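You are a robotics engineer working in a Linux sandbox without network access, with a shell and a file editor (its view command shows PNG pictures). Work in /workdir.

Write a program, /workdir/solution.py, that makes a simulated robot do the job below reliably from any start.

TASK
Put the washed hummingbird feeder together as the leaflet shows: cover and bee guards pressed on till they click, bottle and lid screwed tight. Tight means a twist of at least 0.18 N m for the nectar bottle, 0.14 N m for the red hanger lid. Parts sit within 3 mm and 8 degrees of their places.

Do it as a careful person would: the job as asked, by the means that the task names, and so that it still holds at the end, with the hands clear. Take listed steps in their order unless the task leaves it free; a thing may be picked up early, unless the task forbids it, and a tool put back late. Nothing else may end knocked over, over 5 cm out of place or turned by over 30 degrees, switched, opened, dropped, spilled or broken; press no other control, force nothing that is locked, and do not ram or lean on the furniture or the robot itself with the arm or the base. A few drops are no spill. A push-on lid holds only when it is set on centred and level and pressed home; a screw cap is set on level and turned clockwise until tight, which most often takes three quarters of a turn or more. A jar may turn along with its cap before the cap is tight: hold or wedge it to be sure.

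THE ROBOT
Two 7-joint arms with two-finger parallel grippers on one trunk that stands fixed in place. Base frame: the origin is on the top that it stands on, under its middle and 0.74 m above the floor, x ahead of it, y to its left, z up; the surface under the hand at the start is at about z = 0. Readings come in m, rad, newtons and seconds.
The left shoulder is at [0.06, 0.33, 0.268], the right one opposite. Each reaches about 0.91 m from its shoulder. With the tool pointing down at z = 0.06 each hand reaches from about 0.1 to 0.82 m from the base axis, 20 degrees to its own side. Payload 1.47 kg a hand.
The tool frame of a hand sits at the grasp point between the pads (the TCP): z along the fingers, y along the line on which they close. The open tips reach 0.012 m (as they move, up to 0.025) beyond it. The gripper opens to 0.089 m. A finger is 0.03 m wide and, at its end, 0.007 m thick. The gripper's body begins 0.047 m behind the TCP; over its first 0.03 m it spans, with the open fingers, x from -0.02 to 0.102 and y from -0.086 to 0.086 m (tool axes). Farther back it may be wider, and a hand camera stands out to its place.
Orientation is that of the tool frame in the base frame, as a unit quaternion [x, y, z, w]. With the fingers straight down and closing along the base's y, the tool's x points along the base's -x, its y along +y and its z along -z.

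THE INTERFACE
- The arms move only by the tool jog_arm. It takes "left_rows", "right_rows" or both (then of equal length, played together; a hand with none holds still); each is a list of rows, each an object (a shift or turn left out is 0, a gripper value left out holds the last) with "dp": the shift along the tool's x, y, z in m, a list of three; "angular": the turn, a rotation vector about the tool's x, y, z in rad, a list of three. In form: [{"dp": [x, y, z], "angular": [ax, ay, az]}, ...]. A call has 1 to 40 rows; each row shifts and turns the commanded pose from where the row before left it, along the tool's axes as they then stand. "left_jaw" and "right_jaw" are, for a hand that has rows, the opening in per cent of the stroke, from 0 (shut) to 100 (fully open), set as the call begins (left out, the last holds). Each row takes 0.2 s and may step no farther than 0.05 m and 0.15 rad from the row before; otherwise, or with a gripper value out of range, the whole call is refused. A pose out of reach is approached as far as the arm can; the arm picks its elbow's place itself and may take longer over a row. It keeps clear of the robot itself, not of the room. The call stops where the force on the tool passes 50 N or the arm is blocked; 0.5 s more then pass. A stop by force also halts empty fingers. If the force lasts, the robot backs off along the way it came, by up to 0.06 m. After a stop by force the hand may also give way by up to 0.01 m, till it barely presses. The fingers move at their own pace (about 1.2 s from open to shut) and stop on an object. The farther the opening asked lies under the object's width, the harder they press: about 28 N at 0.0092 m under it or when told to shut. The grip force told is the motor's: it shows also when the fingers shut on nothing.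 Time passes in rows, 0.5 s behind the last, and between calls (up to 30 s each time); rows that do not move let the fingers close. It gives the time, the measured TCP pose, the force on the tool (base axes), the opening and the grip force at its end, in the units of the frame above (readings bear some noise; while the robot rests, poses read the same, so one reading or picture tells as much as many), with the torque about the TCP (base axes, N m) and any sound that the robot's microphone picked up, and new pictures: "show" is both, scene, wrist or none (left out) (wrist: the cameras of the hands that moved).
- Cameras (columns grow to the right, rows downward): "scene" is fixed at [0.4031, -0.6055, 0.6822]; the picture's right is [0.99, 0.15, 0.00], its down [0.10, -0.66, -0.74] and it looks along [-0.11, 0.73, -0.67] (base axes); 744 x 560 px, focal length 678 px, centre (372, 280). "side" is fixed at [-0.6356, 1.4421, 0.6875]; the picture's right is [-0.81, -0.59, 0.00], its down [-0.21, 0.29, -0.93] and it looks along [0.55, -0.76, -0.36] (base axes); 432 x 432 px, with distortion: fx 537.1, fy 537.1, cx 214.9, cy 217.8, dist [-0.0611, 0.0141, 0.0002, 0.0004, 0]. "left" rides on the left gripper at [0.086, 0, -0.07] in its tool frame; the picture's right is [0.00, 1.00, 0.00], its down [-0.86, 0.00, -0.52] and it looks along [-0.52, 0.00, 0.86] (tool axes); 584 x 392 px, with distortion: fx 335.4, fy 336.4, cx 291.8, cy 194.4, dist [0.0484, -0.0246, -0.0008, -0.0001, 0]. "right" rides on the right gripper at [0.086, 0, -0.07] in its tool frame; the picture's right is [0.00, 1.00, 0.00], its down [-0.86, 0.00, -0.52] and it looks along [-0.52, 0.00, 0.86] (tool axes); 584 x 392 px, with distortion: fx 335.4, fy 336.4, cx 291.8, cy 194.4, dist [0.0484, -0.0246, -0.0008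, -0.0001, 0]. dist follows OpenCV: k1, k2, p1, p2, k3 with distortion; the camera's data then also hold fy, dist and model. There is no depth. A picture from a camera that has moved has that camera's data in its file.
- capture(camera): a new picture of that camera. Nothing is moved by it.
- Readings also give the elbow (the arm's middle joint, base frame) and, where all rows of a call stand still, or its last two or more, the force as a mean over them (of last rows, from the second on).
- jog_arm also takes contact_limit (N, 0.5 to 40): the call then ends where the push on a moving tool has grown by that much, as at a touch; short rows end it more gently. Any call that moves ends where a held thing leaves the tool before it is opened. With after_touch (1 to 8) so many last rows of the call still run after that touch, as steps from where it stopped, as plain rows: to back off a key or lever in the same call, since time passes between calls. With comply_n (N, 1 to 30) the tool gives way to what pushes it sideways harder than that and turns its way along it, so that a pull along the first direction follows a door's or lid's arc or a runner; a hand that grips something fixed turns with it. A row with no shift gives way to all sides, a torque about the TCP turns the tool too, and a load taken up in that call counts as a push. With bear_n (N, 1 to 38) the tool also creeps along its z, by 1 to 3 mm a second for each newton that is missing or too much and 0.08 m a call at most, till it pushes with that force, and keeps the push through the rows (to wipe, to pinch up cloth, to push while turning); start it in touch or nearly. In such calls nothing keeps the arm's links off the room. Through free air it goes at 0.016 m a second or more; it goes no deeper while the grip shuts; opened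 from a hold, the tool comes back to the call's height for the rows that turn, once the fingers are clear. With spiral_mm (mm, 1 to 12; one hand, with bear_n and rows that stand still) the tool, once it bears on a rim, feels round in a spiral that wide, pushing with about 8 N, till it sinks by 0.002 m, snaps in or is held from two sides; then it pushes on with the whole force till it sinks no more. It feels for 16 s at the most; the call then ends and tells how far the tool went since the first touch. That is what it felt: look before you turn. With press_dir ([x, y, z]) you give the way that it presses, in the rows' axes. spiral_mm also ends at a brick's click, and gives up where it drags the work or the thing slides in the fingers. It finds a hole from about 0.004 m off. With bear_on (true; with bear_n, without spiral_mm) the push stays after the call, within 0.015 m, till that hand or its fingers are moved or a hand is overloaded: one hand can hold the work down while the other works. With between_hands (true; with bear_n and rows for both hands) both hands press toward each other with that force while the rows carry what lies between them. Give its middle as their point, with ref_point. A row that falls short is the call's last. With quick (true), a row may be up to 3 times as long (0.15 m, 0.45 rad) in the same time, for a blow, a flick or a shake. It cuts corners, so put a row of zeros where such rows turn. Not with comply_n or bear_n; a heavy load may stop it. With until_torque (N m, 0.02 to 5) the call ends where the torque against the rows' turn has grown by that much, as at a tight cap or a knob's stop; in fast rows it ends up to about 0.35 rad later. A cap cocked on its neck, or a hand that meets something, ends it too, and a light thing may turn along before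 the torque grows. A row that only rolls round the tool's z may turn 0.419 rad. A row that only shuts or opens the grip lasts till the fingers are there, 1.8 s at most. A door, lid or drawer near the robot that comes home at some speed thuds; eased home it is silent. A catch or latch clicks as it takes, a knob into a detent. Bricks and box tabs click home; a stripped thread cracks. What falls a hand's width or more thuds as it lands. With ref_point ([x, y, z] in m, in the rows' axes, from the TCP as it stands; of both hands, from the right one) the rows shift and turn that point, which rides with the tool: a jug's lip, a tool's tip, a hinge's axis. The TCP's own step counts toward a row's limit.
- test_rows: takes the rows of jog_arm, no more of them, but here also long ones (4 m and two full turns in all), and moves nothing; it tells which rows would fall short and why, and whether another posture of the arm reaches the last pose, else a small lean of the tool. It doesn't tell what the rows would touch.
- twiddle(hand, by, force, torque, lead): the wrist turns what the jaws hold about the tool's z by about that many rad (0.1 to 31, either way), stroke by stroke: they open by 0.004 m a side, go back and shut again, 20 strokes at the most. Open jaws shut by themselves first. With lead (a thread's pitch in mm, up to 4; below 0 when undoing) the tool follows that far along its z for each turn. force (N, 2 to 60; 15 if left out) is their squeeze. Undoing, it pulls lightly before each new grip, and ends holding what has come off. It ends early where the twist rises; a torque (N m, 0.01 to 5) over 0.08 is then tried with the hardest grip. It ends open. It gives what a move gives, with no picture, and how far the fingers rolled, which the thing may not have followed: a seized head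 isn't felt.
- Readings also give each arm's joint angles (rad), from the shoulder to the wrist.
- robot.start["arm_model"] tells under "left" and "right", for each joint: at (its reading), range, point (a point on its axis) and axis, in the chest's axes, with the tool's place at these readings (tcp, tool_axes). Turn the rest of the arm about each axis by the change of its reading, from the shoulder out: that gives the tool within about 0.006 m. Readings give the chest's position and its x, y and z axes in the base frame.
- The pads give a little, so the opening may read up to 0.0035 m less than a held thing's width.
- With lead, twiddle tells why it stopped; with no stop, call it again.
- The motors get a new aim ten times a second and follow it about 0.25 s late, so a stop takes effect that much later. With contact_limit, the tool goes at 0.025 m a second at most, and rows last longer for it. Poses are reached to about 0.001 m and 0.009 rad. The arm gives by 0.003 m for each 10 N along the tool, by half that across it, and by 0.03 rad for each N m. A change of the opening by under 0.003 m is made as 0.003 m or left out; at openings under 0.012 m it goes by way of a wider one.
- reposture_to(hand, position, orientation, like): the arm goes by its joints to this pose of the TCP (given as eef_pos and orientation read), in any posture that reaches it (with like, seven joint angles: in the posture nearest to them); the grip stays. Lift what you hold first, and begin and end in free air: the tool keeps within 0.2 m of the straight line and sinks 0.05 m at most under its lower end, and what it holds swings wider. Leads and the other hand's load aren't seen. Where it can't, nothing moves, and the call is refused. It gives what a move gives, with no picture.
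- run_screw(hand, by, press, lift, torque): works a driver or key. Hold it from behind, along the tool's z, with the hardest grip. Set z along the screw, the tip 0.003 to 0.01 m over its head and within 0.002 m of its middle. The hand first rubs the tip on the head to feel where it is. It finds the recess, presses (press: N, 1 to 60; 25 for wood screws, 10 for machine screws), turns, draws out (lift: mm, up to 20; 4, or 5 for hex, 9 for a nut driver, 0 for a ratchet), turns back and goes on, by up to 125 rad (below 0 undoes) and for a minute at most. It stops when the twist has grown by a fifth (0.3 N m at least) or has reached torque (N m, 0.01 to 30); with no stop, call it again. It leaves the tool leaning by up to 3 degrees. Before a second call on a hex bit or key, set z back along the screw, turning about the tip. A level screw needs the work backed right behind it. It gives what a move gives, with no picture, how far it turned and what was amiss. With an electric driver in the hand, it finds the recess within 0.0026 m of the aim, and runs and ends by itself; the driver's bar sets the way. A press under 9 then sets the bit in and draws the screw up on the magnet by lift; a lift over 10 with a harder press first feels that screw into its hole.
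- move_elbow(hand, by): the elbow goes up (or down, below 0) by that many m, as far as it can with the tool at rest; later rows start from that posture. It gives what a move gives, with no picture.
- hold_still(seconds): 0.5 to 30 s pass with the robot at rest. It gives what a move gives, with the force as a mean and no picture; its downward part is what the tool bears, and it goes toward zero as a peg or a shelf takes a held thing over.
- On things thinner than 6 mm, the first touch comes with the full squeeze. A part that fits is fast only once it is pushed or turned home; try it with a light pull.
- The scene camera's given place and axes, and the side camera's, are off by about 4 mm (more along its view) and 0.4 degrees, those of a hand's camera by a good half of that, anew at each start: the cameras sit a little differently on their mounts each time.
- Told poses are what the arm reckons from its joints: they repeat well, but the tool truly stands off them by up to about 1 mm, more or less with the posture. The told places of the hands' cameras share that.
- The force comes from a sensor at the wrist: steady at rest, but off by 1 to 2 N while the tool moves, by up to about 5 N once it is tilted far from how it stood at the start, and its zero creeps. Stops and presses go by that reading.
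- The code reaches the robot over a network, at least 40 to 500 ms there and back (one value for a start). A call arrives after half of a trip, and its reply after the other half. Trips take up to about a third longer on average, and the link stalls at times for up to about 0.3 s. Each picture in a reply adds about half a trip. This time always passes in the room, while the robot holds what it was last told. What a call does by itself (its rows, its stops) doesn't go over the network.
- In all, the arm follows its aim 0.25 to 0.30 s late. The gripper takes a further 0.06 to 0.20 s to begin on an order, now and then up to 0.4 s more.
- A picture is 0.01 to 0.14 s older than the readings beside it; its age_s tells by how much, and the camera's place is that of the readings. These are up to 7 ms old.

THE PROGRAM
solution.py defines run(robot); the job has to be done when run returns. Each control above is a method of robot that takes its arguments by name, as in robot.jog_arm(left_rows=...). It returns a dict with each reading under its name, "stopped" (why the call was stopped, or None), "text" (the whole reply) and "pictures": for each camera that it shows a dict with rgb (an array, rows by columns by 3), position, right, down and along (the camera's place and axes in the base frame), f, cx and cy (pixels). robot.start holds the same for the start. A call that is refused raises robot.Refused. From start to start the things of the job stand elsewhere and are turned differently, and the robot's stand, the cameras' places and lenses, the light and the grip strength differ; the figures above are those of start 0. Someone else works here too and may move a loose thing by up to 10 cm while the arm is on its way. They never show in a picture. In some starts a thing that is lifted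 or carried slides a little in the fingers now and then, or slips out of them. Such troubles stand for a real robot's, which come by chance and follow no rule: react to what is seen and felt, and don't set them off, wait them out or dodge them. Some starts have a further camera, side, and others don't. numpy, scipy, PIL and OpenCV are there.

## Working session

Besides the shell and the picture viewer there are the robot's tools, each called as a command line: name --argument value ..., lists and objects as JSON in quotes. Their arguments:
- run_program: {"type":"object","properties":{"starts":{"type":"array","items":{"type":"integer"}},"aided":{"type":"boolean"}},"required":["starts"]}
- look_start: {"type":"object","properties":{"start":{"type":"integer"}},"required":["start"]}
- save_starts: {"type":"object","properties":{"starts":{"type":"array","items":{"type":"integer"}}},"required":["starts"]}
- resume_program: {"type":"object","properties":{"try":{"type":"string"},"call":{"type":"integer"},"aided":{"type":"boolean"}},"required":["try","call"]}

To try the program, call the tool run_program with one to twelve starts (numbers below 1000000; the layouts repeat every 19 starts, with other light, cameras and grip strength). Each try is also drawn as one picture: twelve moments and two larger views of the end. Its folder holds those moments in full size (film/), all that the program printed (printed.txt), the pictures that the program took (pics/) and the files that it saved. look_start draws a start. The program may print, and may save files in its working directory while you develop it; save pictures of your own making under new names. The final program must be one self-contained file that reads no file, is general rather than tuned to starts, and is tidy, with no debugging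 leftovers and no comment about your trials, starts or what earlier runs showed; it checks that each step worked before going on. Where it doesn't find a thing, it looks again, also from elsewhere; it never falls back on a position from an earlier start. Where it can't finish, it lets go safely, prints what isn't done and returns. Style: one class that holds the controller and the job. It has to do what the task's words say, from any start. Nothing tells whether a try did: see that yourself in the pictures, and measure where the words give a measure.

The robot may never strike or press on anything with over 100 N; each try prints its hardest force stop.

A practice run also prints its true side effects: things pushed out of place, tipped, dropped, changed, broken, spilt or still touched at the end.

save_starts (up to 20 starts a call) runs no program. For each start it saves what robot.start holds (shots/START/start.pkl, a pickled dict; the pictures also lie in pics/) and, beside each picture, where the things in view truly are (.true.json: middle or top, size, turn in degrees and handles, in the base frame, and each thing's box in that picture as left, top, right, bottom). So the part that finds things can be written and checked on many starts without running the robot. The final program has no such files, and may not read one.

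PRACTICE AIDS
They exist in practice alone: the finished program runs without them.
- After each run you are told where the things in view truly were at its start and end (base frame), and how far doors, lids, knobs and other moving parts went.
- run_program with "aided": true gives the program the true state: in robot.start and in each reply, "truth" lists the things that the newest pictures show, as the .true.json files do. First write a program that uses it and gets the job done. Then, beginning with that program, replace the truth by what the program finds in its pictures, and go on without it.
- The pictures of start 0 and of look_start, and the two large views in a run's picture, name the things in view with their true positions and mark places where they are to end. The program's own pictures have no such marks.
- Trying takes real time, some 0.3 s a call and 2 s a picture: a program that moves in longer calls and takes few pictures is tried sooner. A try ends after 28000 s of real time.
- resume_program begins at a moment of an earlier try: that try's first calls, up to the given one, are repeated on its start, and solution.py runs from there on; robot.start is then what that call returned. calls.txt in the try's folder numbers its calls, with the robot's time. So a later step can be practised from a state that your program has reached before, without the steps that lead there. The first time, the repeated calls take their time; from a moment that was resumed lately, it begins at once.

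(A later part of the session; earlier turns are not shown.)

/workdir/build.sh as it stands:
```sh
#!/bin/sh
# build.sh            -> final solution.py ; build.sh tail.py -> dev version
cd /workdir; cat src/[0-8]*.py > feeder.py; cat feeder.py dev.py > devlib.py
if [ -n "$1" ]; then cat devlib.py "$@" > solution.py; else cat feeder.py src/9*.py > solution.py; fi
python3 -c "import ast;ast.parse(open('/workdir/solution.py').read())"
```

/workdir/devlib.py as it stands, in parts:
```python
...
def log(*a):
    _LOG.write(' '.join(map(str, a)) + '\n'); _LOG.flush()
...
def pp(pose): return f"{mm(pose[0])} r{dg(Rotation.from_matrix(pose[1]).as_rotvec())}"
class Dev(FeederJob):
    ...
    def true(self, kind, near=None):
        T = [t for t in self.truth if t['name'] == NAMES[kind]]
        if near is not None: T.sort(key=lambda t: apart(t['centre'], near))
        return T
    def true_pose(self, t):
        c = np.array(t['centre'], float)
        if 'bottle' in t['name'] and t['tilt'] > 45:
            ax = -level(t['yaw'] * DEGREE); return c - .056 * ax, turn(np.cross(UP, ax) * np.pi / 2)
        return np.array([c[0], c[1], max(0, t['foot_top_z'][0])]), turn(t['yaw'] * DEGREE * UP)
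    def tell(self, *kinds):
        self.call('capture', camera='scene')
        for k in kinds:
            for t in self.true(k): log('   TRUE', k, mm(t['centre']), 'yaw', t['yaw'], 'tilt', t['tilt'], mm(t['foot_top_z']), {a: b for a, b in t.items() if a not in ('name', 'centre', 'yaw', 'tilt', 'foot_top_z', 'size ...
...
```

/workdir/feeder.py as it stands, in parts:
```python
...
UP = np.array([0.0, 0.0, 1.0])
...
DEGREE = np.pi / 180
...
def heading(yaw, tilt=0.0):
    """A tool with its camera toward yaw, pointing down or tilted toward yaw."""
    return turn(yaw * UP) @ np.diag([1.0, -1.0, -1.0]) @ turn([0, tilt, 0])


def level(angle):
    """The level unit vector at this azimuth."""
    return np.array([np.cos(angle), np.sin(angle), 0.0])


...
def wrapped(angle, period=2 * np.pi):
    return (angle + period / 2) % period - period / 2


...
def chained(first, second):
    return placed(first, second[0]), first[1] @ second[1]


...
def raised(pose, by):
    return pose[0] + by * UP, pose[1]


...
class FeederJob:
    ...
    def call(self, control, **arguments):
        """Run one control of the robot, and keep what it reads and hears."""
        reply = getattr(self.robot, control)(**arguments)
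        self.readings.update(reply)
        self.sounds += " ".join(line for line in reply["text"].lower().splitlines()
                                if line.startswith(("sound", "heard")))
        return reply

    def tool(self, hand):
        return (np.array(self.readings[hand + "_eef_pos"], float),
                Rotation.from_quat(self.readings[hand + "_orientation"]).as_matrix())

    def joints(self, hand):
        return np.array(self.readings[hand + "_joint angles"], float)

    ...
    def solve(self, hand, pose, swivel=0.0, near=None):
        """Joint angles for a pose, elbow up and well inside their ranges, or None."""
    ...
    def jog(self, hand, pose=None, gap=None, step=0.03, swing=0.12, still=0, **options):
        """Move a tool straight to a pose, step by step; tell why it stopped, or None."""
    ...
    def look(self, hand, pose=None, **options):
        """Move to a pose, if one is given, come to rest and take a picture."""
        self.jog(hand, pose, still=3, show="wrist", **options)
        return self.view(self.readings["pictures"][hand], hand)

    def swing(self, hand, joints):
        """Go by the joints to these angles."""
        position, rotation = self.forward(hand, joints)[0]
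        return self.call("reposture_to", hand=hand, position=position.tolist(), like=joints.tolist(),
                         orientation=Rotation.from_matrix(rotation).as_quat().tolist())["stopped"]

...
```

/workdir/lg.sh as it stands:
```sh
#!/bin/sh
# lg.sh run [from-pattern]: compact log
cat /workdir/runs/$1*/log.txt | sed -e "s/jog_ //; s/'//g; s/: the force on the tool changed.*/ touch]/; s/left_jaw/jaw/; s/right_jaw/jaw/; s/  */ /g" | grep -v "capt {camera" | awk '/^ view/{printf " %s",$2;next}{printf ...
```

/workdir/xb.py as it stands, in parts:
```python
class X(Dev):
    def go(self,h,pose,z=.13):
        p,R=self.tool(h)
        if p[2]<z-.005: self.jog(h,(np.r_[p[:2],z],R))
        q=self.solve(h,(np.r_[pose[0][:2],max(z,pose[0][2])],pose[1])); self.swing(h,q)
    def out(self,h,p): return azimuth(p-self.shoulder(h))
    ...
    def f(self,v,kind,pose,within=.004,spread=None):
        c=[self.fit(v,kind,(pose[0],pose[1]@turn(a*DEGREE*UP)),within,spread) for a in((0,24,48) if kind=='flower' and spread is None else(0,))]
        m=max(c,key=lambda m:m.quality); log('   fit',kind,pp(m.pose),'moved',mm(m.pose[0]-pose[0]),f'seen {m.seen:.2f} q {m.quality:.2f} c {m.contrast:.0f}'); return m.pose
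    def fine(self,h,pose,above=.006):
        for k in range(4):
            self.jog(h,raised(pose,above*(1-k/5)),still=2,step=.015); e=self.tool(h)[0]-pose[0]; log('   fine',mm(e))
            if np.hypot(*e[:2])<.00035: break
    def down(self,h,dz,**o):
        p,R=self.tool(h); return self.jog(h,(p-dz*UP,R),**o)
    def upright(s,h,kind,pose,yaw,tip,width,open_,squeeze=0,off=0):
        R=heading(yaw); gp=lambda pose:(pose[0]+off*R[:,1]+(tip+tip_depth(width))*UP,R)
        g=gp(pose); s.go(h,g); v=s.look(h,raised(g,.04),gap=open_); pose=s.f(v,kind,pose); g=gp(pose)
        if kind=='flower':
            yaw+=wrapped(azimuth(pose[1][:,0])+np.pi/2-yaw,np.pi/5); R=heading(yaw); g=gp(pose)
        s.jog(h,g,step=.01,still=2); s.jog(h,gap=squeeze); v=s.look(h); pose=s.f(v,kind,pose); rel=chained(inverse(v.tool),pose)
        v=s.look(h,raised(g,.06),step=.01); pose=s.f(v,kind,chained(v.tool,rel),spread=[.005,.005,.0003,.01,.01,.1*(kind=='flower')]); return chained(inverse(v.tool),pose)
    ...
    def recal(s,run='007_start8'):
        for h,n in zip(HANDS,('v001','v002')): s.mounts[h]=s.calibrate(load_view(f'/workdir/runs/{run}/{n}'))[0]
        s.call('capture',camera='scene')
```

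View /workdir/pics/m.png

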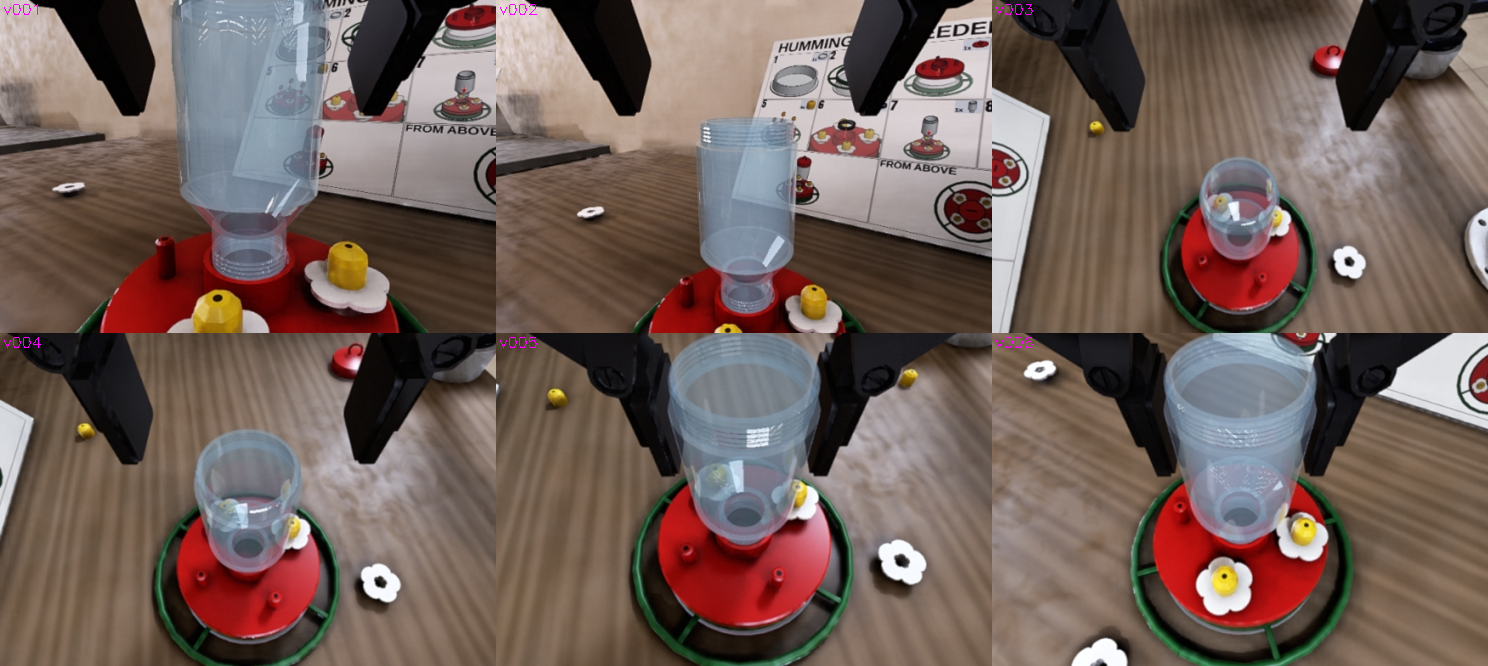

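```bash
cd /workdir
cat > x6.py <<'E'
def run(robot):
    j=X(robot); j.recal(); h='left'
    for stroke in range(5):
        j.jog(h,gap=.075); q=j.joints(h); log(q); a=4.6 if stroke else 4.3
        j.call('jog_arm',left_rows=[dict(angular=[0,0,-a/12])]*12); log(j.joints(h)); j.jog(h,gap=0)
        r=j.call('jog_arm',left_rows=[dict(angular=[0,0,4.6/40])]*40,bear_n=8,until_torque=.06); j.tell('bottle','cover')
        if r['stopped']: break
    for k in range(12):
        r=j.call('jog_arm',left_rows=[dict(angular=[0,0,.025])]*3+[dict(dp=[0,0,0])]*3,bear_n=20); j.tell('bottle','cover')
        if abs(r['left_wrist_torque'][2])>.33: break
    j.look(h)
E
./build.sh xb.py x6.py; tail -1 runs/012_start8/calls.txt
```

```text
214 349.1 s jog_arm
```

resume_program --try "runs/012_start8" --call 214 --aided true

```text
start 8: the program ran to its end; ended at 453 s after 46 calls; force stops 0; side effects: hf bottle is still touched; picture: runs/013_start8/film.png
truly, at the start (base frame, m): nectar basin middle [0.36, 0.25, 0.015], turned -90.0 degrees; green perch ring middle [0.199, 0.485, 0.006], turned -100.0 degrees; white feeder flower middle [0.416, 0.361, 0.006], turned 168.0 degrees; white feeder flower middle [0.449, 0.552, 0.006], turned 27.0 degrees; white feeder flower middle [0.252, 0.289, 0.006], turned -174.0 degrees; white feeder flower middle [0.402, 0.473, 0.006], turned -70.0 degrees; black seal ring middle [0.297, -0.094, 0.003], turned 36.0 degrees; red basin cover middle [0.316, 0.09, 0.016], turned -119.0 degrees; yellow bee guard middle [0.473, 0.303, 0.007], turned -84.0 degrees; yellow bee guard middle [0.522, 0.034, 0.007], turned 37.0 degrees; yellow bee guard middle [0.131, 0.091, 0.007], turned 93.0 degrees; yellow bee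 guard middle [0.496, 0.249, 0.007], turned 145.0 degrees; nectar bottle middle [0.404, -0.112, 0.028], turned 168.0 degrees; red hanger lid middle [0.144, -0.022, 0.018], turned -30.0 degrees; leaflet middle [0.692, 0.203, 0.133], turned -92.0 degrees
truly, at the end (base frame, m): nectar basin middle [0.37, 0.25, 0.015], turned -103.0 degrees; green perch ring middle [0.37, 0.249, 0.01], turned 167.0 degrees; white feeder flower middle [0.329, 0.257, 0.04], turned 177.0 degrees; white feeder flower middle [0.449, 0.552, 0.006], turned 27.0 degrees; white feeder flower middle [0.252, 0.289, 0.006], turned -174.0 degrees; white feeder flower middle [0.363, 0.209, 0.04], turned 152.0 degrees; black seal ring middle [0.37, 0.25, 0.037], turned 46.0 degrees; red basin cover middle [0.37, 0.25, 0.038], turned -145.0 degrees; yellow bee guard middle [0.329, 0.257, 0.053], turned -90.0 degrees; yellow bee guard middle [0.522, 0.034, 0.007], turned 37.0 degrees; yellow bee guard middle [0.131, 0.091, 0.007], turned 93.0 degrees; yellow bee guard middle [0.363, 0.209, 0.053], turned 55.0 degrees; nectar bottle middle [0.37, 0.25, 0.096], turned 169.0 degrees; red hanger lid middle [0.144, -0.022, 0.018], turned -30.0 degrees; leaflet middle [0.692, 0.203, 0.133], turned -92.0 degrees
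```

```bash
cd /workdir && W=330 ./lg.sh 013
```

```text
2 t351 {jaw: 84.36} l [364.3 250.4 139. ] yaw-152 z[ 0.1 -0.1] F[-0.3, 0.1, -0.3] T[-0.01, -0.05, -0.01] gap75.2/0.1 
[ 0.86 -0.489 -0.613 2.702 -0.358 0.88 -2.121]
3 t355 l [362.9 251.3 135.2] yaw-266 z[ 0. -0.2] F[0.1, -0.3, -0.2] T[0.05, 0.01, -0.01] gap75.2/0.0 
[ 0.087 -0.41 0.169 2.721 0.096 0.826 1.824]
4 t357 {jaw: 0.0} l [363.9 250.8 135.9] yaw-266 z[ 0.1 -0.2] F[-0.7, 0.1, 2.3] T[0.02, 0.04, -0.01] gap56.1/27.0 
5 t371 {bear_n: 8, until_torque: 0.06} l [364.5 250.2 134.3] yaw-169 z[-0.2 -0. ] F[-1.3, 0.0, 5.8] T[0.01, 0.07, 0.02] gap56.1/27.2 
 TRUE bottle [365. 250. 99.] yaw 76.0 tilt 0 [ 43. 155.] 
 TRUE cover [365. 250. 38.] yaw -120.0 tilt 0 [22. 53.] 
7 t373 {jaw: 84.36} l [364.5 250.1 134.3] yaw-169 z[-0.2 -0. ] F[0.0, 0.1, -0.6] T[-0.01, -0.01, -0.01] gap75.2/0.1 
[ 0.834 -0.466 -0.59 2.705 -0.333 0.862 -2.44 ]
8 t376 l [363.3 251.1 131.4] yaw-266 z[ 0.2 -0.1] F[-0.1, 0.0, -0.4] T[0.0, -0.02, -0.02] gap75.2/0.1 
[ 0.03 -0.405 0.234 2.728 0.127 0.81 1.801]
9 t378 {jaw: 0.0} l [363.7 250.8 131.8] yaw-266 z[ 0.2 -0.1] F[-0.9, 0.2, 2.3] T[0.01, 0.02, -0.01] gap55.4/27.5 
10 t394 {bear_n: 8, until_torque: 0.06} l [364.2 250.3 129.9] yaw-170 z[-0. 0.1] F[-2.2, 0.0, 8.4] T[0.06, 0.14, 0.02] gap55.4/27.4 
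 TRUE bottle [365. 250. 98.] yaw 173.0 tilt 0 [ 42. 154.] 
 TRUE cover [365. 250. 38.] yaw -120.0 tilt 0 [22. 53.] 
12 t396 {jaw: 84.36} l [364. 250.3 129.9] yaw-170 z[-0. 0.1] F[0.0, 0.1, -0.3] T[-0.02, 0.0, -0.01] gap74.9/0.1 
[ 0.773 -0.44 -0.531 2.716 -0.297 0.834 -2.473]
13 t399 l [363.4 251.1 126.3] yaw-266 z[-0.1 -0.1] F[0.6, -0.1, -0.1] T[0.01, 0.07, -0.01] gap74.9/0.0 
[-0.035 -0.396 0.3 2.73 0.162 0.799 1.772]
14 t401 {jaw: 0.0} l [363.1 250.8 125.9] yaw-266 z[ 0. -0.2] F[-0.1, 0.1, 0.2] T[0.01, 0.01, -0.01] gap54.8/27.9 
15 t413 {bear_n: 8, until_torque: 0.06} l [364.7 250.1 124.7] yaw-170 z[ 0.1 -0.1] F[-0.7, -1.5, 7.8] T[0.05, 0.13, 0.02] gap54.8/27.7 
 TRUE bottle [365. 250. 97.] yaw -91.0 tilt 0 [ 40. 153.] 
 TRUE cover [365. 250. 38.] yaw -121.0 tilt 0 [22. 53.] 
17 t415 {jaw: 84.36} l [364.6 250.1 124.7] yaw-170 z[0.1 0. ] F[0.0, -0.2, -0.2] T[0.02, 0.0, 0.0] gap75.2/0.0 
[ 0.703 -0.412 -0.464 2.728 -0.253 0.801 -2.513]
18 t418 l [363.4 250.6 120.2] yaw-266 z[ 0.3 -0.2] F[-0.1, 0.0, -0.2] T[0.0, -0.01, -0.01] gap75.2/0.0 
[-0.073 -0.389 0.342 2.742 0.19 0.771 1.749]
19 t420 {jaw: 0.0} l [363.4 250.8 120.6] yaw-266 z[0. 0.] F[-0.5, 0.3, 0.0] T[0.01, 0.0, -0.03] gap55.4/27.0 
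20 t424 {bear_n: 8, until_torque: 0.06} l [364. 250. 120.5] yaw29 z[0.1 0. ] F[-1.2, -0.3, 0.5] T[-0.01, -0.01, -0.03] gap55.4/26.4 [stopped in row 11 (left hand): the torque grew by the amount asked; the commanded pose is now the measured one]
 TRUE bottle [364. 250. 96.] yaw -156.0 tilt 0 [ 40. 152.] 
 TRUE cover [364. 250. 38.] yaw -119.0 tilt 0 [22. 53.] 
22 t426 {bear_n: 20} l [367.8 250.1 120. ] yaw25 z[0.7 0.1] F[-3.3, 0.6, 16.7] T[0.05, 0.1, 0.14] gap55.4/27.0 
 TRUE bottle [367. 250. 96.] yaw -160.0 tilt 0 [ 40. 152.] 
 TRUE cover [367. 250. 38.] yaw -122.0 tilt 0 [22. 53.] 
24 t429 {bear_n: 20} l [368.6 249.9 119.3] yaw20 z[0.7 0. ] F[-3.9, 3.1, 21.1] T[0.12, 0.08, 0.13] gap55.4/27.2 
 TRUE bottle [368. 250. 96.] yaw -164.0 tilt 0 [ 40. 152.] 
 TRUE cover [368. 250. 38.] yaw -122.0 tilt 0 [22. 53.] 
26 t431 {bear_n: 20} l [368.8 250. 118.7] yaw16 z[ 0.8 -0.1] F[-2.1, 1.6, 20.2] T[0.1, 0.05, 0.2] gap56.1/27.6 
 TRUE bottle [368. 250. 96.] yaw -167.0 tilt 0 [ 40. 152.] 
 TRUE cover [368. 250. 38.] yaw -124.0 tilt 0 [22. 53.] 
28 t433 {bear_n: 20} l [369.4 249.7 117.6] yaw12 z[ 0.7 -0. ] F[-2.1, 1.3, 20.4] T[0.06, 0.08, 0.2] gap56.1/27.4 
 TRUE bottle [369. 250. 96.] yaw -170.0 tilt 0 [ 40. 152.] 
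 TRUE cover [369. 250. 38.] yaw -126.0 tilt 0 [22. 53.] 
30 t435 {bear_n: 20} l [369.7 249.4 116.3] yaw8 z[0.7 0. ] F[-2.1, 1.8, 20.2] T[0.04, 0.04, 0.17] gap56.1/27.9 
 TRUE bottle [369. 250. 96.] yaw -173.0 tilt 0 [ 40. 152.] 
 TRUE cover [369. 250. 38.] yaw -128.0 tilt 0 [22. 53.] 
32 t438 {bear_n: 20} l [370. 249.7 114.5] yaw3 z[ 0.8 -0.2] F[-1.1, 0.3, 19.5] T[0.05, 0.07, 0.15] gap56.1/27.5 
 TRUE bottle [369. 250. 96.] yaw -175.0 tilt 0 [ 40. 152.] 
 TRUE cover [369. 250. 38.] yaw -130.0 tilt 0 [22. 53.] 
34 t440 {bear_n: 20} l [370.1 249.6 111.5] yaw-1 z[ 1. -0.1] F[-1.3, 0.0, 20.3] T[0.0, 0.02, -0.01] gap55.4/27.4 
 TRUE bottle [369. 250. 96.] yaw -176.0 tilt 0 [ 40. 152.] 
 TRUE cover [369. 250. 38.] yaw -130.0 tilt 0 [22. 53.] 
36 t442 {bear_n: 20} l [369.8 249.4 108.9] yaw-6 z[ 0.9 -0.2] F[-0.7, 0.6, 19.4] T[0.05, 0.03, -0.01] gap55.1/25.6 
 TRUE bottle [369. 250. 96.] yaw -176.0 tilt 0 [ 40. 152.] 
 TRUE cover [369. 250. 38.] yaw -131.0 tilt 0 [22. 53.] 
38 t445 {bear_n: 20} l [370.4 249.3 107.7] yaw-10 z[ 1. -0.1] F[-0.8, 0.2, 19.5] T[-0.03, 0.07, 0.21] gap54.8/25.6 
 TRUE bottle [369. 250. 96.] yaw -178.0 tilt 0 [ 40. 152.] 
 TRUE cover [369. 250. 38.] yaw -133.0 tilt 0 [22. 53.] 
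40 t447 {bear_n: 20} l [370.6 249.4 107.7] yaw-13 z[ 0.9 -0.1] F[-1.0, 2.4, 21.9] T[0.0, -0.02, 0.21] gap54.8/26.0 
 TRUE bottle [370. 250. 96.] yaw 178.0 tilt 0 [ 40. 152.] 
 TRUE cover [370. 250. 38.] yaw -136.0 tilt 0 [22. 53.] 
42 t449 {bear_n: 20} l [370.5 248.9 107.7] yaw-18 z[ 1. -0.3] F[0.3, -1.1, 19.0] T[-0.04, -0.02, 0.21] gap54.8/25.3 
 TRUE bottle [370. 249. 96.] yaw 174.0 tilt 0 [ 40. 152.] 
 TRUE cover [370. 249. 38.] yaw -140.0 tilt 0 [22. 53.] 
44 t451 {bear_n: 20} l [370.5 249.3 107.7] yaw-22 z[ 1. -0.4] F[0.2, -1.4, 18.9] T[-0.07, -0.01, 0.23] gap54.8/25.6 
 TRUE bottle [370. 250. 96.] yaw 169.0 tilt 0 [ 40. 152.] 
 TRUE cover [370. 250. 38.] yaw -145.0 tilt 0 [22. 53.] 
46 t453 l [370.5 249.3 107.7] yaw-22 z[ 0.9 -0.4] F[0.3, -1.2, 19.0] T[-0.06, 0.0, 0.13] gap54.8/25.6  v001
```

```bash
cd /workdir
cat > x7.py <<'E'
def run(robot):
    j=X(robot); j.recal(); h='left'
    j.jog(h,gap=.06); j.down(h,.02,step=.002,contact_limit=3); j.jog(h,gap=0)
    j.jog(h,still=8,bear_n=36); j.tell('basin')
    for k in range(10):
        r=j.call('jog_arm',left_rows=[dict(angular=[0,0,.025])]*3+[dict(dp=[0,0,0])]*1,bear_n=36,bear_on=True); j.call('capture',camera='scene')
        log('   yaws',[j.true(k)[0]['yaw'] for k in('bottle','cover','basin','perch')],j.true('basin')[0]['centre'])
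    j.look(h)
E
./build.sh xb.py x7.py
```

```text
(no output)
```

resume_program --try "runs/013_start8" --call 235 --aided true

```text
start 8: the program ran to its end; ended at 454 s after 27 calls; force stops 0; side effects: hf bottle is still touched; picture: runs/014_start8/film.png
truly, at the start (base frame, m): nectar basin middle [0.36, 0.25, 0.015], turned -90.0 degrees; green perch ring middle [0.199, 0.485, 0.006], turned -100.0 degrees; white feeder flower middle [0.416, 0.361, 0.006], turned 168.0 degrees; white feeder flower middle [0.449, 0.552, 0.006], turned 27.0 degrees; white feeder flower middle [0.252, 0.289, 0.006], turned -174.0 degrees; white feeder flower middle [0.402, 0.473, 0.006], turned -70.0 degrees; black seal ring middle [0.297, -0.094, 0.003], turned 36.0 degrees; red basin cover middle [0.316, 0.09, 0.016], turned -119.0 degrees; yellow bee guard middle [0.473, 0.303, 0.007], turned -84.0 degrees; yellow bee guard middle [0.522, 0.034, 0.007], turned 37.0 degrees; yellow bee guard middle [0.131, 0.091, 0.007], turned 93.0 degrees; yellow bee guard middle [0.496, 0.249, 0.007], turned 145.0 degrees; nectar bottle middle [0.404, -0.112, 0.028], turned 168.0 degrees; red hanger lid middle [0.144, -0.022, 0.018], turned -30.0 degrees; leaflet middle [0.692, 0.203, 0.133], turned -92.0 degrees
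truly, at the end (base frame, m): nectar basin middle [0.372, 0.248, 0.015], turned -95.0 degrees; green perch ring middle [0.372, 0.247, 0.01], turned 175.0 degrees; white feeder flower middle [0.332, 0.259, 0.04], turned 173.0 degrees; white feeder flower middle [0.449, 0.552, 0.006], turned 27.0 degrees; white feeder flower middle [0.252, 0.289, 0.006], turned -174.0 degrees; white feeder flower middle [0.362, 0.209, 0.04], turned 148.0 degrees; black seal ring middle [0.373, 0.249, 0.037], turned 42.0 degrees; red basin cover middle [0.372, 0.248, 0.038], turned -149.0 degrees; yellow bee guard middle [0.332, 0.258, 0.053], turned -95.0 degrees; yellow bee guard middle [0.522, 0.034, 0.007], turned 37.0 degrees; yellow bee guard middle [0.131, 0.091, 0.007], turned 93.0 degrees; yellow bee guard middle [0.362, 0.209, 0.053], turned 50.0 degrees; nectar bottle middle [0.372, 0.248, 0.096], turned 161.0 degrees; red hanger lid middle [0.144, -0.022, 0.018], turned -30.0 degrees; leaflet middle [0.692, 0.203, 0.133], turned -92.0 degrees
```

```bash
cd /workdir && W=330 ./lg.sh 014
```

```text
2 t426 {jaw: 67.49} l [364.1 250.3 120.5] yaw29 z[0.1 0. ] F[0.0, 0.0, -0.3] T[0.0, -0.01, 0.0] gap60.1/0.0 
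3 t429 {contact_limit: 3} l [364.4 249.9 105.5] yaw29 z[0.1 0. ] F[-0.4, -0.2, 0.4] T[0.03, -0.04, -0.01] gap60.1/0.1 ["stopped in row 10 (left hand) touch]
4 t431 {jaw: 0.0} l [364.3 250. 105.5] yaw29 z[ 0.1 -0.1] F[-0.1, -0.1, 0.1] T[0.03, -0.02, -0.01] gap58.1/26.2 
5 t433 {bear_n: 36} l [368.5 249.1 105.7] yaw29 z[0.3 0.2] F[-10.2, 3.3, 35.1] T[0.15, 0.45, -0.01] gap57.8/26.3 
 TRUE basin [368. 249. 15.] yaw -91.0 tilt 0 [ 0. 30.] 
7 t435 {bear_n: 36, bear_on: True} l [369.2 249.1 105.7] yaw25 z[0.4 0.1] F[-9.7, 1.6, 36.3] T[0.11, 0.59, 0.21] gap57.8/26.4 
 yaws [-160.0, -120.0, -91.0, 179.0] [0.368, 0.249, 0.015]
9 t437 {bear_n: 36, bear_on: True} l [369.7 249. 105.5] yaw20 z[0.5 0.1] F[-8.9, -0.2, 35.4] T[-0.02, 0.47, 0.25] gap57.8/26.9 
 yaws [-165.0, -121.0, -91.0, 179.0] [0.369, 0.249, 0.015]
11 t439 {bear_n: 36, bear_on: True} l [370.6 248.7 105.6] yaw17 z[0.5 0.1] F[-7.3, 2.7, 34.5] T[-0.03, 0.45, 0.27] gap57.8/26.8 
 yaws [-168.0, -123.0, -92.0, 178.0] [0.369, 0.249, 0.015]
13 t440 {bear_n: 36, bear_on: True} l [371. 248.6 105.6] yaw12 z[0.5 0. ] F[-6.6, 1.2, 35.9] T[0.0, 0.52, 0.26] gap57.8/26.8 
 yaws [-173.0, -126.0, -92.0, 178.0] [0.37, 0.249, 0.015]
15 t442 {bear_n: 36, bear_on: True} l [371.5 248.4 105.7] yaw8 z[0.5 0. ] F[-6.6, 0.5, 35.6] T[0.02, 0.52, 0.28] gap57.8/26.0 
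 yaws [-177.0, -130.0, -93.0, 178.0] [0.37, 0.249, 0.015]
17 t444 {bear_n: 36, bear_on: True} l [372. 248.4 105.7] yaw4 z[ 0.6 -0.1] F[-2.9, 1.3, 34.2] T[0.05, 0.59, 0.29] gap57.8/26.5 
 yaws [179.0, -133.0, -93.0, 177.0] [0.371, 0.249, 0.015]
19 t446 {bear_n: 36, bear_on: True} l [371.9 248.3 105.5] yaw-1 z[ 0.6 -0.1] F[-3.2, 1.3, 34.2] T[0.0, 0.62, 0.32] gap57.8/26.7 
 yaws [174.0, -137.0, -94.0, 177.0] [0.371, 0.248, 0.015]
21 t448 {bear_n: 36, bear_on: True} l [372.2 248.2 105.5] yaw-5 z[ 0.6 -0.1] F[-3.5, 0.6, 34.3] T[0.03, 0.6, 0.31] gap57.8/26.8 
 yaws [170.0, -141.0, -94.0, 176.0] [0.371, 0.248, 0.015]
23 t450 {bear_n: 36, bear_on: True} l [372.9 248. 105.6] yaw-9 z[ 0.6 -0.2] F[-4.0, 1.7, 36.4] T[0.02, 0.64, 0.33] gap57.8/27.1 
 yaws [166.0, -145.0, -95.0, 176.0] [0.372, 0.248, 0.015]
25 t452 {bear_n: 36, bear_on: True} l [373. 248. 105.6] yaw-14 z[ 0.7 -0.3] F[-2.4, -0.4, 35.4] T[0.03, 0.69, 0.36] gap57.8/26.6 
 yaws [161.0, -149.0, -95.0, 175.0] [0.372, 0.248, 0.015]
27 t454 l [373.1 248. 105.6] yaw-14 z[ 0.7 -0.2] F[-2.0, -0.1, 35.3] T[0.02, 0.69, 0.17] gap57.8/25.8  v001
```

```bash
cd /workdir
cat > x7.py <<'E'
def run(robot):
    j=X(robot); j.recal(); h='left'
    c=np.array([.3642,.2503,0]); 
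    j.jog(h,gap=.075); j.call('jog_arm',left_rows=[dict(angular=[0,0,-.3])]*2); j.jog(h,(c+.135*UP,j.tool(h)[1]),still=2); j.jog(h,gap=0)
    a=-119*DEGREE; R=heading(a,-40*DEGREE); tip=c+.05*level(a)+.034*UP; g=(tip-.0245*R[:,2]-.015*R[:,0],R)
    j.jog('right',gap=0); j.swing('right',j.solve('right',(g[0]+.08*level(a)+.05*UP,R))); j.look('right',(g[0]+.01*UP,R))
    j.down('right',.02,step=.002,contact_limit=3); j.look('right')
    j.jog('right',still=8,bear_n=25,bear_on=True,press_dir=(R.T@-UP).tolist())
    def yaws():
        j.call('capture',camera='scene'); y=[j.true(k)[0]['yaw'] for k in('bottle','cover','basin','perch')]; log('   yaws',y,'rel',wrapped(y[0]-y[1],360),j.true('basin')[0]['centre'],'tilt',j.true('basin')[0]['tilt'])
    yaws()
    for k in range(14):
        r=j.call('jog_arm',left_rows=[dict(angular=[0,0,.02])]*3); yaws()
    for k in range(10):
        r=j.call('jog_arm',left_rows=[dict(angular=[0,0,-.02])]*3); yaws()
E
./build.sh xb.py x7.py
```

```text
(no output)
```

resume_program --try "runs/013_start8" --call 235 --aided true

```text
start 8: the program crashed; ended at 433 s after 6 calls; force stops 0; side effects: hf bottle is still touched; picture: runs/015_start8/film.png
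truly, at the start (base frame, m): nectar basin middle [0.36, 0.25, 0.015], turned -90.0 degrees; green perch ring middle [0.199, 0.485, 0.006], turned -100.0 degrees; white feeder flower middle [0.416, 0.361, 0.006], turned 168.0 degrees; white feeder flower middle [0.449, 0.552, 0.006], turned 27.0 degrees; white feeder flower middle [0.252, 0.289, 0.006], turned -174.0 degrees; white feeder flower middle [0.402, 0.473, 0.006], turned -70.0 degrees; black seal ring middle [0.297, -0.094, 0.003], turned 36.0 degrees; red basin cover middle [0.316, 0.09, 0.016], turned -119.0 degrees; yellow bee guard middle [0.473, 0.303, 0.007], turned -84.0 degrees; yellow bee guard middle [0.522, 0.034, 0.007], turned 37.0 degrees; yellow bee guard middle [0.131, 0.091, 0.007], turned 93.0 degrees; yellow bee guard middle [0.496, 0.249, 0.007], turned 145.0 degrees; nectar bottle middle [0.404, -0.112, 0.028], turned 168.0 degrees; red hanger lid middle [0.144, -0.022, 0.018], turned -30.0 degrees; leaflet middle [0.692, 0.203, 0.133], turned -92.0 degrees
truly, at the end (base frame, m): nectar basin middle [0.364, 0.25, 0.015], turned -91.0 degrees; green perch ring middle [0.364, 0.249, 0.01], turned 179.0 degrees; white feeder flower middle [0.324, 0.239, 0.04], turned -157.0 degrees; white feeder flower middle [0.449, 0.552, 0.006], turned 27.0 degrees; white feeder flower middle [0.252, 0.289, 0.006], turned -174.0 degrees; white feeder flower middle [0.375, 0.21, 0.04], turned 178.0 degrees; black seal ring middle [0.365, 0.25, 0.037], turned 72.0 degrees; red basin cover middle [0.364, 0.25, 0.038], turned -119.0 degrees; yellow bee guard middle [0.325, 0.239, 0.053], turned -65.0 degrees; yellow bee guard middle [0.522, 0.034, 0.007], turned 37.0 degrees; yellow bee guard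 middle [0.131, 0.091, 0.007], turned 93.0 degrees; yellow bee guard middle [0.375, 0.21, 0.053], turned 80.0 degrees; nectar bottle middle [0.364, 0.25, 0.096], turned -156.0 degrees; red hanger lid middle [0.144, -0.022, 0.018], turned -30.0 degrees; leaflet middle [0.692, 0.203, 0.133], turned -92.0 degrees
Traceback (most recent call last):
  File "solution.py", line 556, in run
    j.jog('right',gap=0); j.swing('right',j.solve('right',(g[0]+.08*level(a)+.05*UP,R))); j.look('right',(g[0]+.01*UP,R))
                          ~~~~~~~^^^^^^^^^^^^^^^^^^^^^^^^^^^^^^^^^^^^^^^^^^^^^^^^^^^^^^^
  File "solution.py", line 250, in swing
    position, rotation = self.forward(hand, joints)[0]
                         ~~~~~~~~~~~~^^^^^^^^^^^^^^
  File "solution.py", line 193, in forward
    for point, axis, cross, angle in zip(chain.points, chain.axes, chain.crosses, joints - chain.angles):
                                                                                  ~~~~~~~^~~~~~~~~~~~~~
TypeError: unsupported operand type(s) for -: 'NoneType' and 'float'
```

```bash
cd /workdir && W=330 ./lg.sh 015
```

```text
2 t426 {jaw: 84.36} l [364.1 250.3 120.4] yaw29 z[0.1 0. ] F[-0.1, 0.0, -0.3] T[0.0, -0.01, 0.0] gap74.9/0.0 
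3 t428 l [364. 250.5 120.1] yaw63 z[0. 0.] F[-0.2, -0.1, -0.2] T[0.02, -0.03, -0.01] gap74.9/0.1 
4 t429 l [364.4 249.8 135.4] yaw63 z[0. 0.] F[0.2, -0.1, -0.4] T[0.02, 0.02, -0.01] gap74.9/0.0 
5 t431 {jaw: 0.0} l [364.3 249.8 135.4] yaw63 z[-0.2 0. ] F[0.1, -0.2, -0.3] T[0.04, 0.03, -0.01] gap55.4/27.1 
6 t433 {jaw: 0.0} r [ 299.8 -299.6 299.7] yaw-0 z[ 0.1 -0.1] F[0.0, 0.0, -0.1] T[0.01, 0.01, 0.0] gap0.0/20.2 
```

```bash
cd /workdir && python3 - <<'E'
s=open('x7.py').read()
s=s.replace("a=-119*DEGREE; R=heading(a,-40*DEGREE); tip=c+.05*level(a)+.034*UP","a=-119*DEGREE; R=heading(a-.2,-42*DEGREE); tip=c+.05*level(a)+.034*UP")
s=s.replace("j.swing('right',j.solve('right',(g[0]+.08*level(a)+.05*UP,R)))","qs=[j.solve('right',(g[0]+.08*level(a)+.05*UP,R),sw) for sw in (0,.4,-.4,.8,-.8)]; log(qs); j.swing('right',[q for q in qs if q is not None][0])")
open('x7.py','w').write(s)
E
./build.sh xb.py x7.py
```

```text
(no output)
```

resume_program --try "runs/013_start8" --call 235 --aided true

```text
start 8: the program ran to its end; ended at 486 s after 60 calls; force stops 0; side effects: hf cover is still touched; hf bottle is still touched; picture: runs/016_start8/film.png
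truly, at the start (base frame, m): nectar basin middle [0.36, 0.25, 0.015], turned -90.0 degrees; green perch ring middle [0.199, 0.485, 0.006], turned -100.0 degrees; white feeder flower middle [0.416, 0.361, 0.006], turned 168.0 degrees; white feeder flower middle [0.449, 0.552, 0.006], turned 27.0 degrees; white feeder flower middle [0.252, 0.289, 0.006], turned -174.0 degrees; white feeder flower middle [0.402, 0.473, 0.006], turned -70.0 degrees; black seal ring middle [0.297, -0.094, 0.003], turned 36.0 degrees; red basin cover middle [0.316, 0.09, 0.016], turned -119.0 degrees; yellow bee guard middle [0.473, 0.303, 0.007], turned -84.0 degrees; yellow bee guard middle [0.522, 0.034, 0.007], turned 37.0 degrees; yellow bee guard middle [0.131, 0.091, 0.007], turned 93.0 degrees; yellow bee guard middle [0.496, 0.249, 0.007], turned 145.0 degrees; nectar bottle middle [0.404, -0.112, 0.028], turned 168.0 degrees; red hanger lid middle [0.144, -0.022, 0.018], turned -30.0 degrees; leaflet middle [0.692, 0.203, 0.133], turned -92.0 degrees
truly, at the end (base frame, m): nectar basin middle [0.362, 0.254, 0.016], turned -86.0 degrees; green perch ring middle [0.362, 0.253, 0.012], turned -176.0 degrees; white feeder flower middle [0.323, 0.239, 0.04], turned -153.0 degrees; white feeder flower middle [0.449, 0.552, 0.006], turned 27.0 degrees; white feeder flower middle [0.252, 0.289, 0.006], turned -174.0 degrees; white feeder flower middle [0.375, 0.215, 0.04], turned -178.0 degrees; black seal ring middle [0.362, 0.254, 0.038], turned 76.0 degrees; red basin cover middle [0.362, 0.253, 0.039], turned -115.0 degrees; yellow bee guard middle [0.323, 0.239, 0.053], turned -60.0 degrees; yellow bee guard middle [0.522, 0.034, 0.007], turned 37.0 degrees; yellow bee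 guard middle [0.131, 0.091, 0.007], turned 93.0 degrees; yellow bee guard middle [0.376, 0.214, 0.053], turned 84.0 degrees; nectar bottle middle [0.361, 0.252, 0.097], turned -165.0 degrees; red hanger lid middle [0.144, -0.022, 0.018], turned -30.0 degrees; leaflet middle [0.692, 0.203, 0.133], turned -92.0 degrees
```

```bash
cd /workdir && W=330 ./lg.sh 016
```

```text
2 t426 {jaw: 84.36} l [364.1 250.3 120.4] yaw29 z[0.1 0. ] F[-0.1, 0.0, -0.3] T[0.0, -0.01, 0.0] gap74.9/0.0 
3 t428 l [364. 250.5 120.1] yaw63 z[0. 0.] F[-0.2, -0.1, -0.2] T[0.02, -0.03, -0.01] gap74.9/0.1 
4 t429 l [364.4 249.8 135.4] yaw63 z[0. 0.] F[0.2, -0.1, -0.4] T[0.02, 0.02, -0.01] gap74.9/0.0 
5 t431 {jaw: 0.0} l [364.3 249.8 135.4] yaw63 z[-0.2 0. ] F[0.1, -0.2, -0.3] T[0.04, 0.03, -0.01] gap55.4/27.1 
6 t433 {jaw: 0.0} r [ 299.8 -299.6 299.7] yaw-0 z[ 0.1 -0.1] F[0.0, 0.0, -0.1] T[0.01, 0.01, 0.0] gap0.0/20.2 
[array([ 1.0183, 0.1856, 0. , 2.2871, -2.0851, 0.118 , -0.9389]), array([ 0.6273, 0.1955, 0.4 , 2.3087, -2.0349, 0.1797, -1.0349]), array([ 1.4129, 0.2091, -0.4 , 2.2557, -2.1772, 0.053 , -0.7936]), array([ 0.2417, 0.2477, 0.8 , 2.3308, -1.9976, 0.263 , -1.1308]), array([ 1.853 , 0.3192, -0.8 , 2.1527, -2.6329, -0.0572, -0.1984]
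7 t436 repo r [297.7 132.5 111.8] yaw-130 z[24.8 29.2] F[-0.2, -1.4, -1.0] T[0.24, -0.09, 0.06] gap0.0/20.3 q[ 0.98 0.19 0.04 2.29 -2.09 0.12 -0.94] 
8 t438 r [336.8 202.6 72.5] yaw-130 z[24.9 29.2] F[-0.3, -1.0, -0.9] T[0.2, -0.08, 0.04] gap0.0/20.6  v001
9 t441 {contact_limit: 3} r [336.7 202.7 62.4] yaw-130 z[24.9 29.2] F[-0.4, -0.9, -0.5] T[0.2, -0.09, 0.03] gap0.0/21.9 ["stopped in row 7 (right hand) touch]
10 t442 r [336.7 202.6 62.4] yaw-130 z[24.9 29.2] F[-0.2, -1.0, -0.6] T[0.2, -0.09, 0.04] gap0.0/22.2  v002
11 t444 {bear_n: 25, bear_on: True, press_dir: [0.6691306063588581, 0.0, 0.7431448254773941]} r [337.1 203.6 61.4] yaw-131 z[25.3 29.6] F[-4.5, -11.1, 24.6] T[0.04, -0.07, 0.01] gap0.0/21.9 
 yaws [-156.0, -119.0, -91.0, 179.0] rel -37.0 [0.365, 0.251, 0.015] tilt 0
13 t446 l [365.1 251.2 135.3] yaw60 z[0.1 0.2] F[2.6, 2.2, -0.3] T[0.05, 0.05, 0.21] gap55.4/27.6 
 yaws [-159.0, -120.0, -91.0, 179.0] rel -39.0 [0.365, 0.252, 0.015] tilt 0
15 t448 l [365.2 251.1 135.4] yaw57 z[0.1 0.1] F[3.4, 2.7, -0.2] T[0.05, 0.01, 0.3] gap55.4/27.1 
 yaws [-162.0, -120.0, -92.0, 179.0] rel -42.0 [0.366, 0.252, 0.015] tilt 0
17 t450 l [365.5 250.5 135.7] yaw54 z[0.2 0.1] F[4.1, 2.8, -0.3] T[0.13, -0.01, 0.29] gap55.4/27.8 
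 yaws [-165.0, -122.0, -93.0, 177.0] rel -43.0 [0.366, 0.251, 0.016] tilt 1
19 t451 l [365.9 250. 135.9] yaw50 z[0.3 0.1] F[5.6, 0.7, -0.2] T[-0.01, -0.15, 0.38] gap55.4/28.3 
 yaws [-169.0, -124.0, -94.0, 176.0] rel -45.0 [0.367, 0.251, 0.016] tilt 1
21 t453 l [366.9 249.9 135.9] yaw47 z[ 0.3 -0.1] F[6.5, -0.9, -0.3] T[0.0, -0.11, 0.36] gap55.4/27.1 
 yaws [-172.0, -126.0, -95.0, 175.0] rel -46.0 [0.368, 0.251, 0.016] tilt 1
23 t455 l [367.1 249.4 136.1] yaw43 z[0.3 0.1] F[6.2, -0.3, -0.4] T[0.0, -0.1, 0.45] gap55.4/26.9 
 yaws [-175.0, -128.0, -97.0, 174.0] rel -47.0 [0.368, 0.25, 0.016] tilt 1
25 t457 l [367.5 249.3 136.4] yaw40 z[ 0.4 -0.1] F[7.2, -1.1, -0.4] T[0.0, -0.18, 0.47] gap55.1/26.8 
 yaws [-176.0, -129.0, -97.0, 173.0] rel -47.0 [0.369, 0.25, 0.016] tilt 1
27 t458 l [367.9 249.4 136.7] yaw37 z[ 0.5 -0.2] F[7.6, -1.9, -0.3] T[0.02, -0.21, 0.54] gap55.1/26.1 
 yaws [-178.0, -131.0, -98.0, 172.0] rel -47.0 [0.369, 0.25, 0.016] tilt 1
29 t460 l [368. 249. 136.8] yaw33 z[ 0.5 -0.2] F[7.9, -2.9, -0.4] T[0.07, -0.19, 0.57] gap55.1/26.1 
 yaws [179.0, -133.0, -100.0, 170.0] rel -48.0 [0.369, 0.249, 0.016] tilt 1
31 t462 l [367.9 248.1 137. ] yaw30 z[ 0.8 -0.3] F[7.9, -4.7, -0.1] T[0.05, -0.08, 0.64] gap55.1/26.1 
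 yaws [175.0, -136.0, -101.0, 169.0] rel -49.0 [0.37, 0.248, 0.016] tilt 2
33 t463 l [368.4 248.1 136.8] yaw27 z[ 0.6 -0.3] F[8.1, -6.0, -0.4] T[-0.07, -0.17, 0.71] gap55.1/26.2 
 yaws [172.0, -138.0, -103.0, 168.0] rel -50.0 [0.37, 0.248, 0.016] tilt 2
35 t465 l [368.6 247.6 137.1] yaw23 z[ 0.7 -0.1] F[8.4, -6.6, -0.3] T[-0.13, -0.18, 0.69] gap54.8/26.0 
 yaws [170.0, -140.0, -104.0, 167.0] rel -50.0 [0.37, 0.247, 0.017] tilt 2
37 t467 l [368.6 247.3 137.2] yaw20 z[ 0.7 -0.5] F[8.6, -7.4, -2.7] T[-0.15, -0.25, 0.79] gap54.8/25.9 
 yaws [166.0, -143.0, -105.0, 165.0] rel -51.0 [0.371, 0.246, 0.017] tilt 2
39 t468 l [368.7 246.8 137.2] yaw16 z[ 0.8 -0.5] F[7.7, -9.0, -2.4] T[-0.24, -0.15, 0.88] gap54.8/25.9 
 yaws [163.0, -146.0, -107.0, 163.0] rel -51.0 [0.371, 0.246, 0.017] tilt 2
41 t470 l [367.8 248.1 137.8] yaw18 z[1.1 0.2] F[8.5, -2.9, -1.2] T[0.19, -0.24, 0.25] gap54.8/25.9 
 yaws [165.0, -143.0, -104.0, 166.0] rel -52.0 [0.371, 0.248, 0.017] tilt 2
43 t472 l [367.9 249.3 137.7] yaw22 z[0.6 0.6] F[6.7, -0.1, -0.4] T[0.24, -0.06, 0.1] gap54.8/25.8 
 yaws [169.0, -140.0, -101.0, 169.0] rel -51.0 [0.37, 0.251, 0.017] tilt 2
45 t473 l [367.3 250.4 137.5] yaw25 z[0.4 0.8] F[6.7, 3.7, 0.3] T[0.54, -0.09, -0.06] gap54.8/25.9 
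 yaws [172.0, -137.0, -99.0, 171.0] rel -51.0 [0.369, 0.252, 0.017] tilt 2
47 t475 l [366.5 251.3 137.6] yaw28 z[0.2 0.8] F[5.1, 6.3, 1.3] T[0.61, 0.08, -0.16] gap54.8/25.9 
 yaws [175.0, -134.0, -97.0, 174.0] rel -51.0 [0.368, 0.253, 0.017] tilt 2
49 t477 l [365.7 251.8 137.2] yaw32 z[-0.1 0.8] F[3.8, 6.7, 2.6] T[0.44, 0.19, -0.23] gap54.8/26.0 
 yaws [179.0, -130.0, -94.0, 176.0] rel -51.0 [0.367, 0.254, 0.017] tilt 2
51 t478 l [365.2 252.3 137. ] yaw35 z[-0.5 0.7] F[2.1, 6.3, 2.8] T[0.34, 0.27, -0.24] gap54.8/25.7 
 yaws [-178.0, -127.0, -93.0, 178.0] rel -51.0 [0.365, 0.254, 0.017] tilt 2
53 t480 l [364.7 252.5 136.8] yaw38 z[-0.5 0.7] F[0.3, 8.9, 4.1] T[0.48, 0.33, -0.36] gap54.8/25.9 
 yaws [-175.0, -124.0, -91.0, 179.0] rel -51.0 [0.364, 0.254, 0.016] tilt 2
55 t482 l [364.2 252.4 136.7] yaw42 z[-0.4 0.7] F[-1.3, 8.4, 3.4] T[0.3, 0.15, -0.38] gap54.8/25.6 
 yaws [-172.0, -121.0, -89.0, -179.0] rel -51.0 [0.363, 0.254, 0.016] tilt 1
57 t483 l [363.5 252.4 136.6] yaw45 z[-0.5 0.7] F[-2.7, 8.6, 3.9] T[0.15, 0.22, -0.43] gap54.8/25.7 
 yaws [-168.0, -118.0, -87.0, -177.0] rel -50.0 [0.362, 0.254, 0.016] tilt 1
59 t485 l [363. 252.3 136.6] yaw48 z[-0.4 0.7] F[-3.6, 10.7, 4.8] T[0.36, 0.29, -0.52] gap54.8/26.0 
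 yaws [-165.0, -115.0, -86.0, -176.0] rel -50.0 [0.361, 0.254, 0.016] tilt 1
```

```bash
cd /workdir
cat > x7.py <<'E'
def run(robot):
    j=X(robot); j.recal(); h='left'
    def yaws():
        j.call('capture',camera='scene'); y=[j.true(k)[0]['yaw'] for k in('lid','bottle','cover','basin','perch')]; log('   yaws',y,'rel',wrapped(y[0]-y[1],360),wrapped(y[1]-y[2],360),j.true('basin')[0]['centre'],'tilt',j.true('lid')[0]['tilt'],j.true('lid')[0]['foot_top_z'])
    j.jog(h,gap=.064); j.down(h,.02,step=.002,contact_limit=3); j.jog(h,gap=0)
    j.jog(h,still=8,bear_n=30,bear_on=True); yaws()
    for t in(.3,.35):
        r=j.call('jog_arm',left_rows=[dict(angular=[0,0,.02])]*25,bear_n=30,until_torque=t); yaws()
        j.jog(h,still=5)
    c=j.tool(h)[0]*[1,1,0]; j.jog(h,gap=.075); j.jog(h,raised(j.tool(h),.11)); R=heading(j.out(h,c)+1.6); j.swing(h,j.solve(h,(c+.22*UP,R)))
    v=j.look(h); b=j.f(v,'bottle',(c+.04*UP,np.eye(3)),spread=[.01,.01,0,0,0,0]); j.f(v,'cover',(c+.022*UP,np.eye(3)))
    lid=j.true_pose(j.true('lid')[0]); j.go(h,(lid[0]+.22*UP,heading(j.out(h,lid[0]))),.22); rel=j.upright(h,'lid',lid,j.out(h,lid[0]),.002,.0586,.08)
    tgt=(b[0]+.112*UP-R@rel[0],R); j.go(h,tgt,.23); j.look(h,raised(tgt,.03)); j.fine(h,tgt); j.look(h); j.down(h,.02,step=.002,contact_limit=4); log('   part at',pp(chained(j.tool(h),rel))); yaws()
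    for stroke in range(5):
        r=j.call('jog_arm',left_rows=[dict(angular=[0,0,4.2/30])]*30,bear_n=8,until_torque=.07); yaws()
        if r['stopped']: break
        p,_=j.tool(h); j.jog(h,gap=.075); j.call('jog_arm',left_rows=[dict(angular=[0,0,-4.2/12])]*12); j.jog(h,(p,j.tool(h)[1]),still=1); j.jog(h,gap=0)
    j.jog(h,still=6,bear_n=15,bear_on=True); yaws()
    for t in(.2,.25):
        r=j.call('jog_arm',left_rows=[dict(angular=[0,0,.02])]*25,bear_n=15,until_torque=t); yaws()
        j.jog(h,still=5)
    j.look(h); j.look(h,raised(j.tool(h),.02),step=.005); j.tell('basin','cover','perch','bottle','lid'); j.down(h,.025,step=.002,contact_limit=4); j.jog(h,gap=.08); j.look(h,raised(j.tool(h),.08))
E
./build.sh xb.py x7.py
```

```text
(no output)
```

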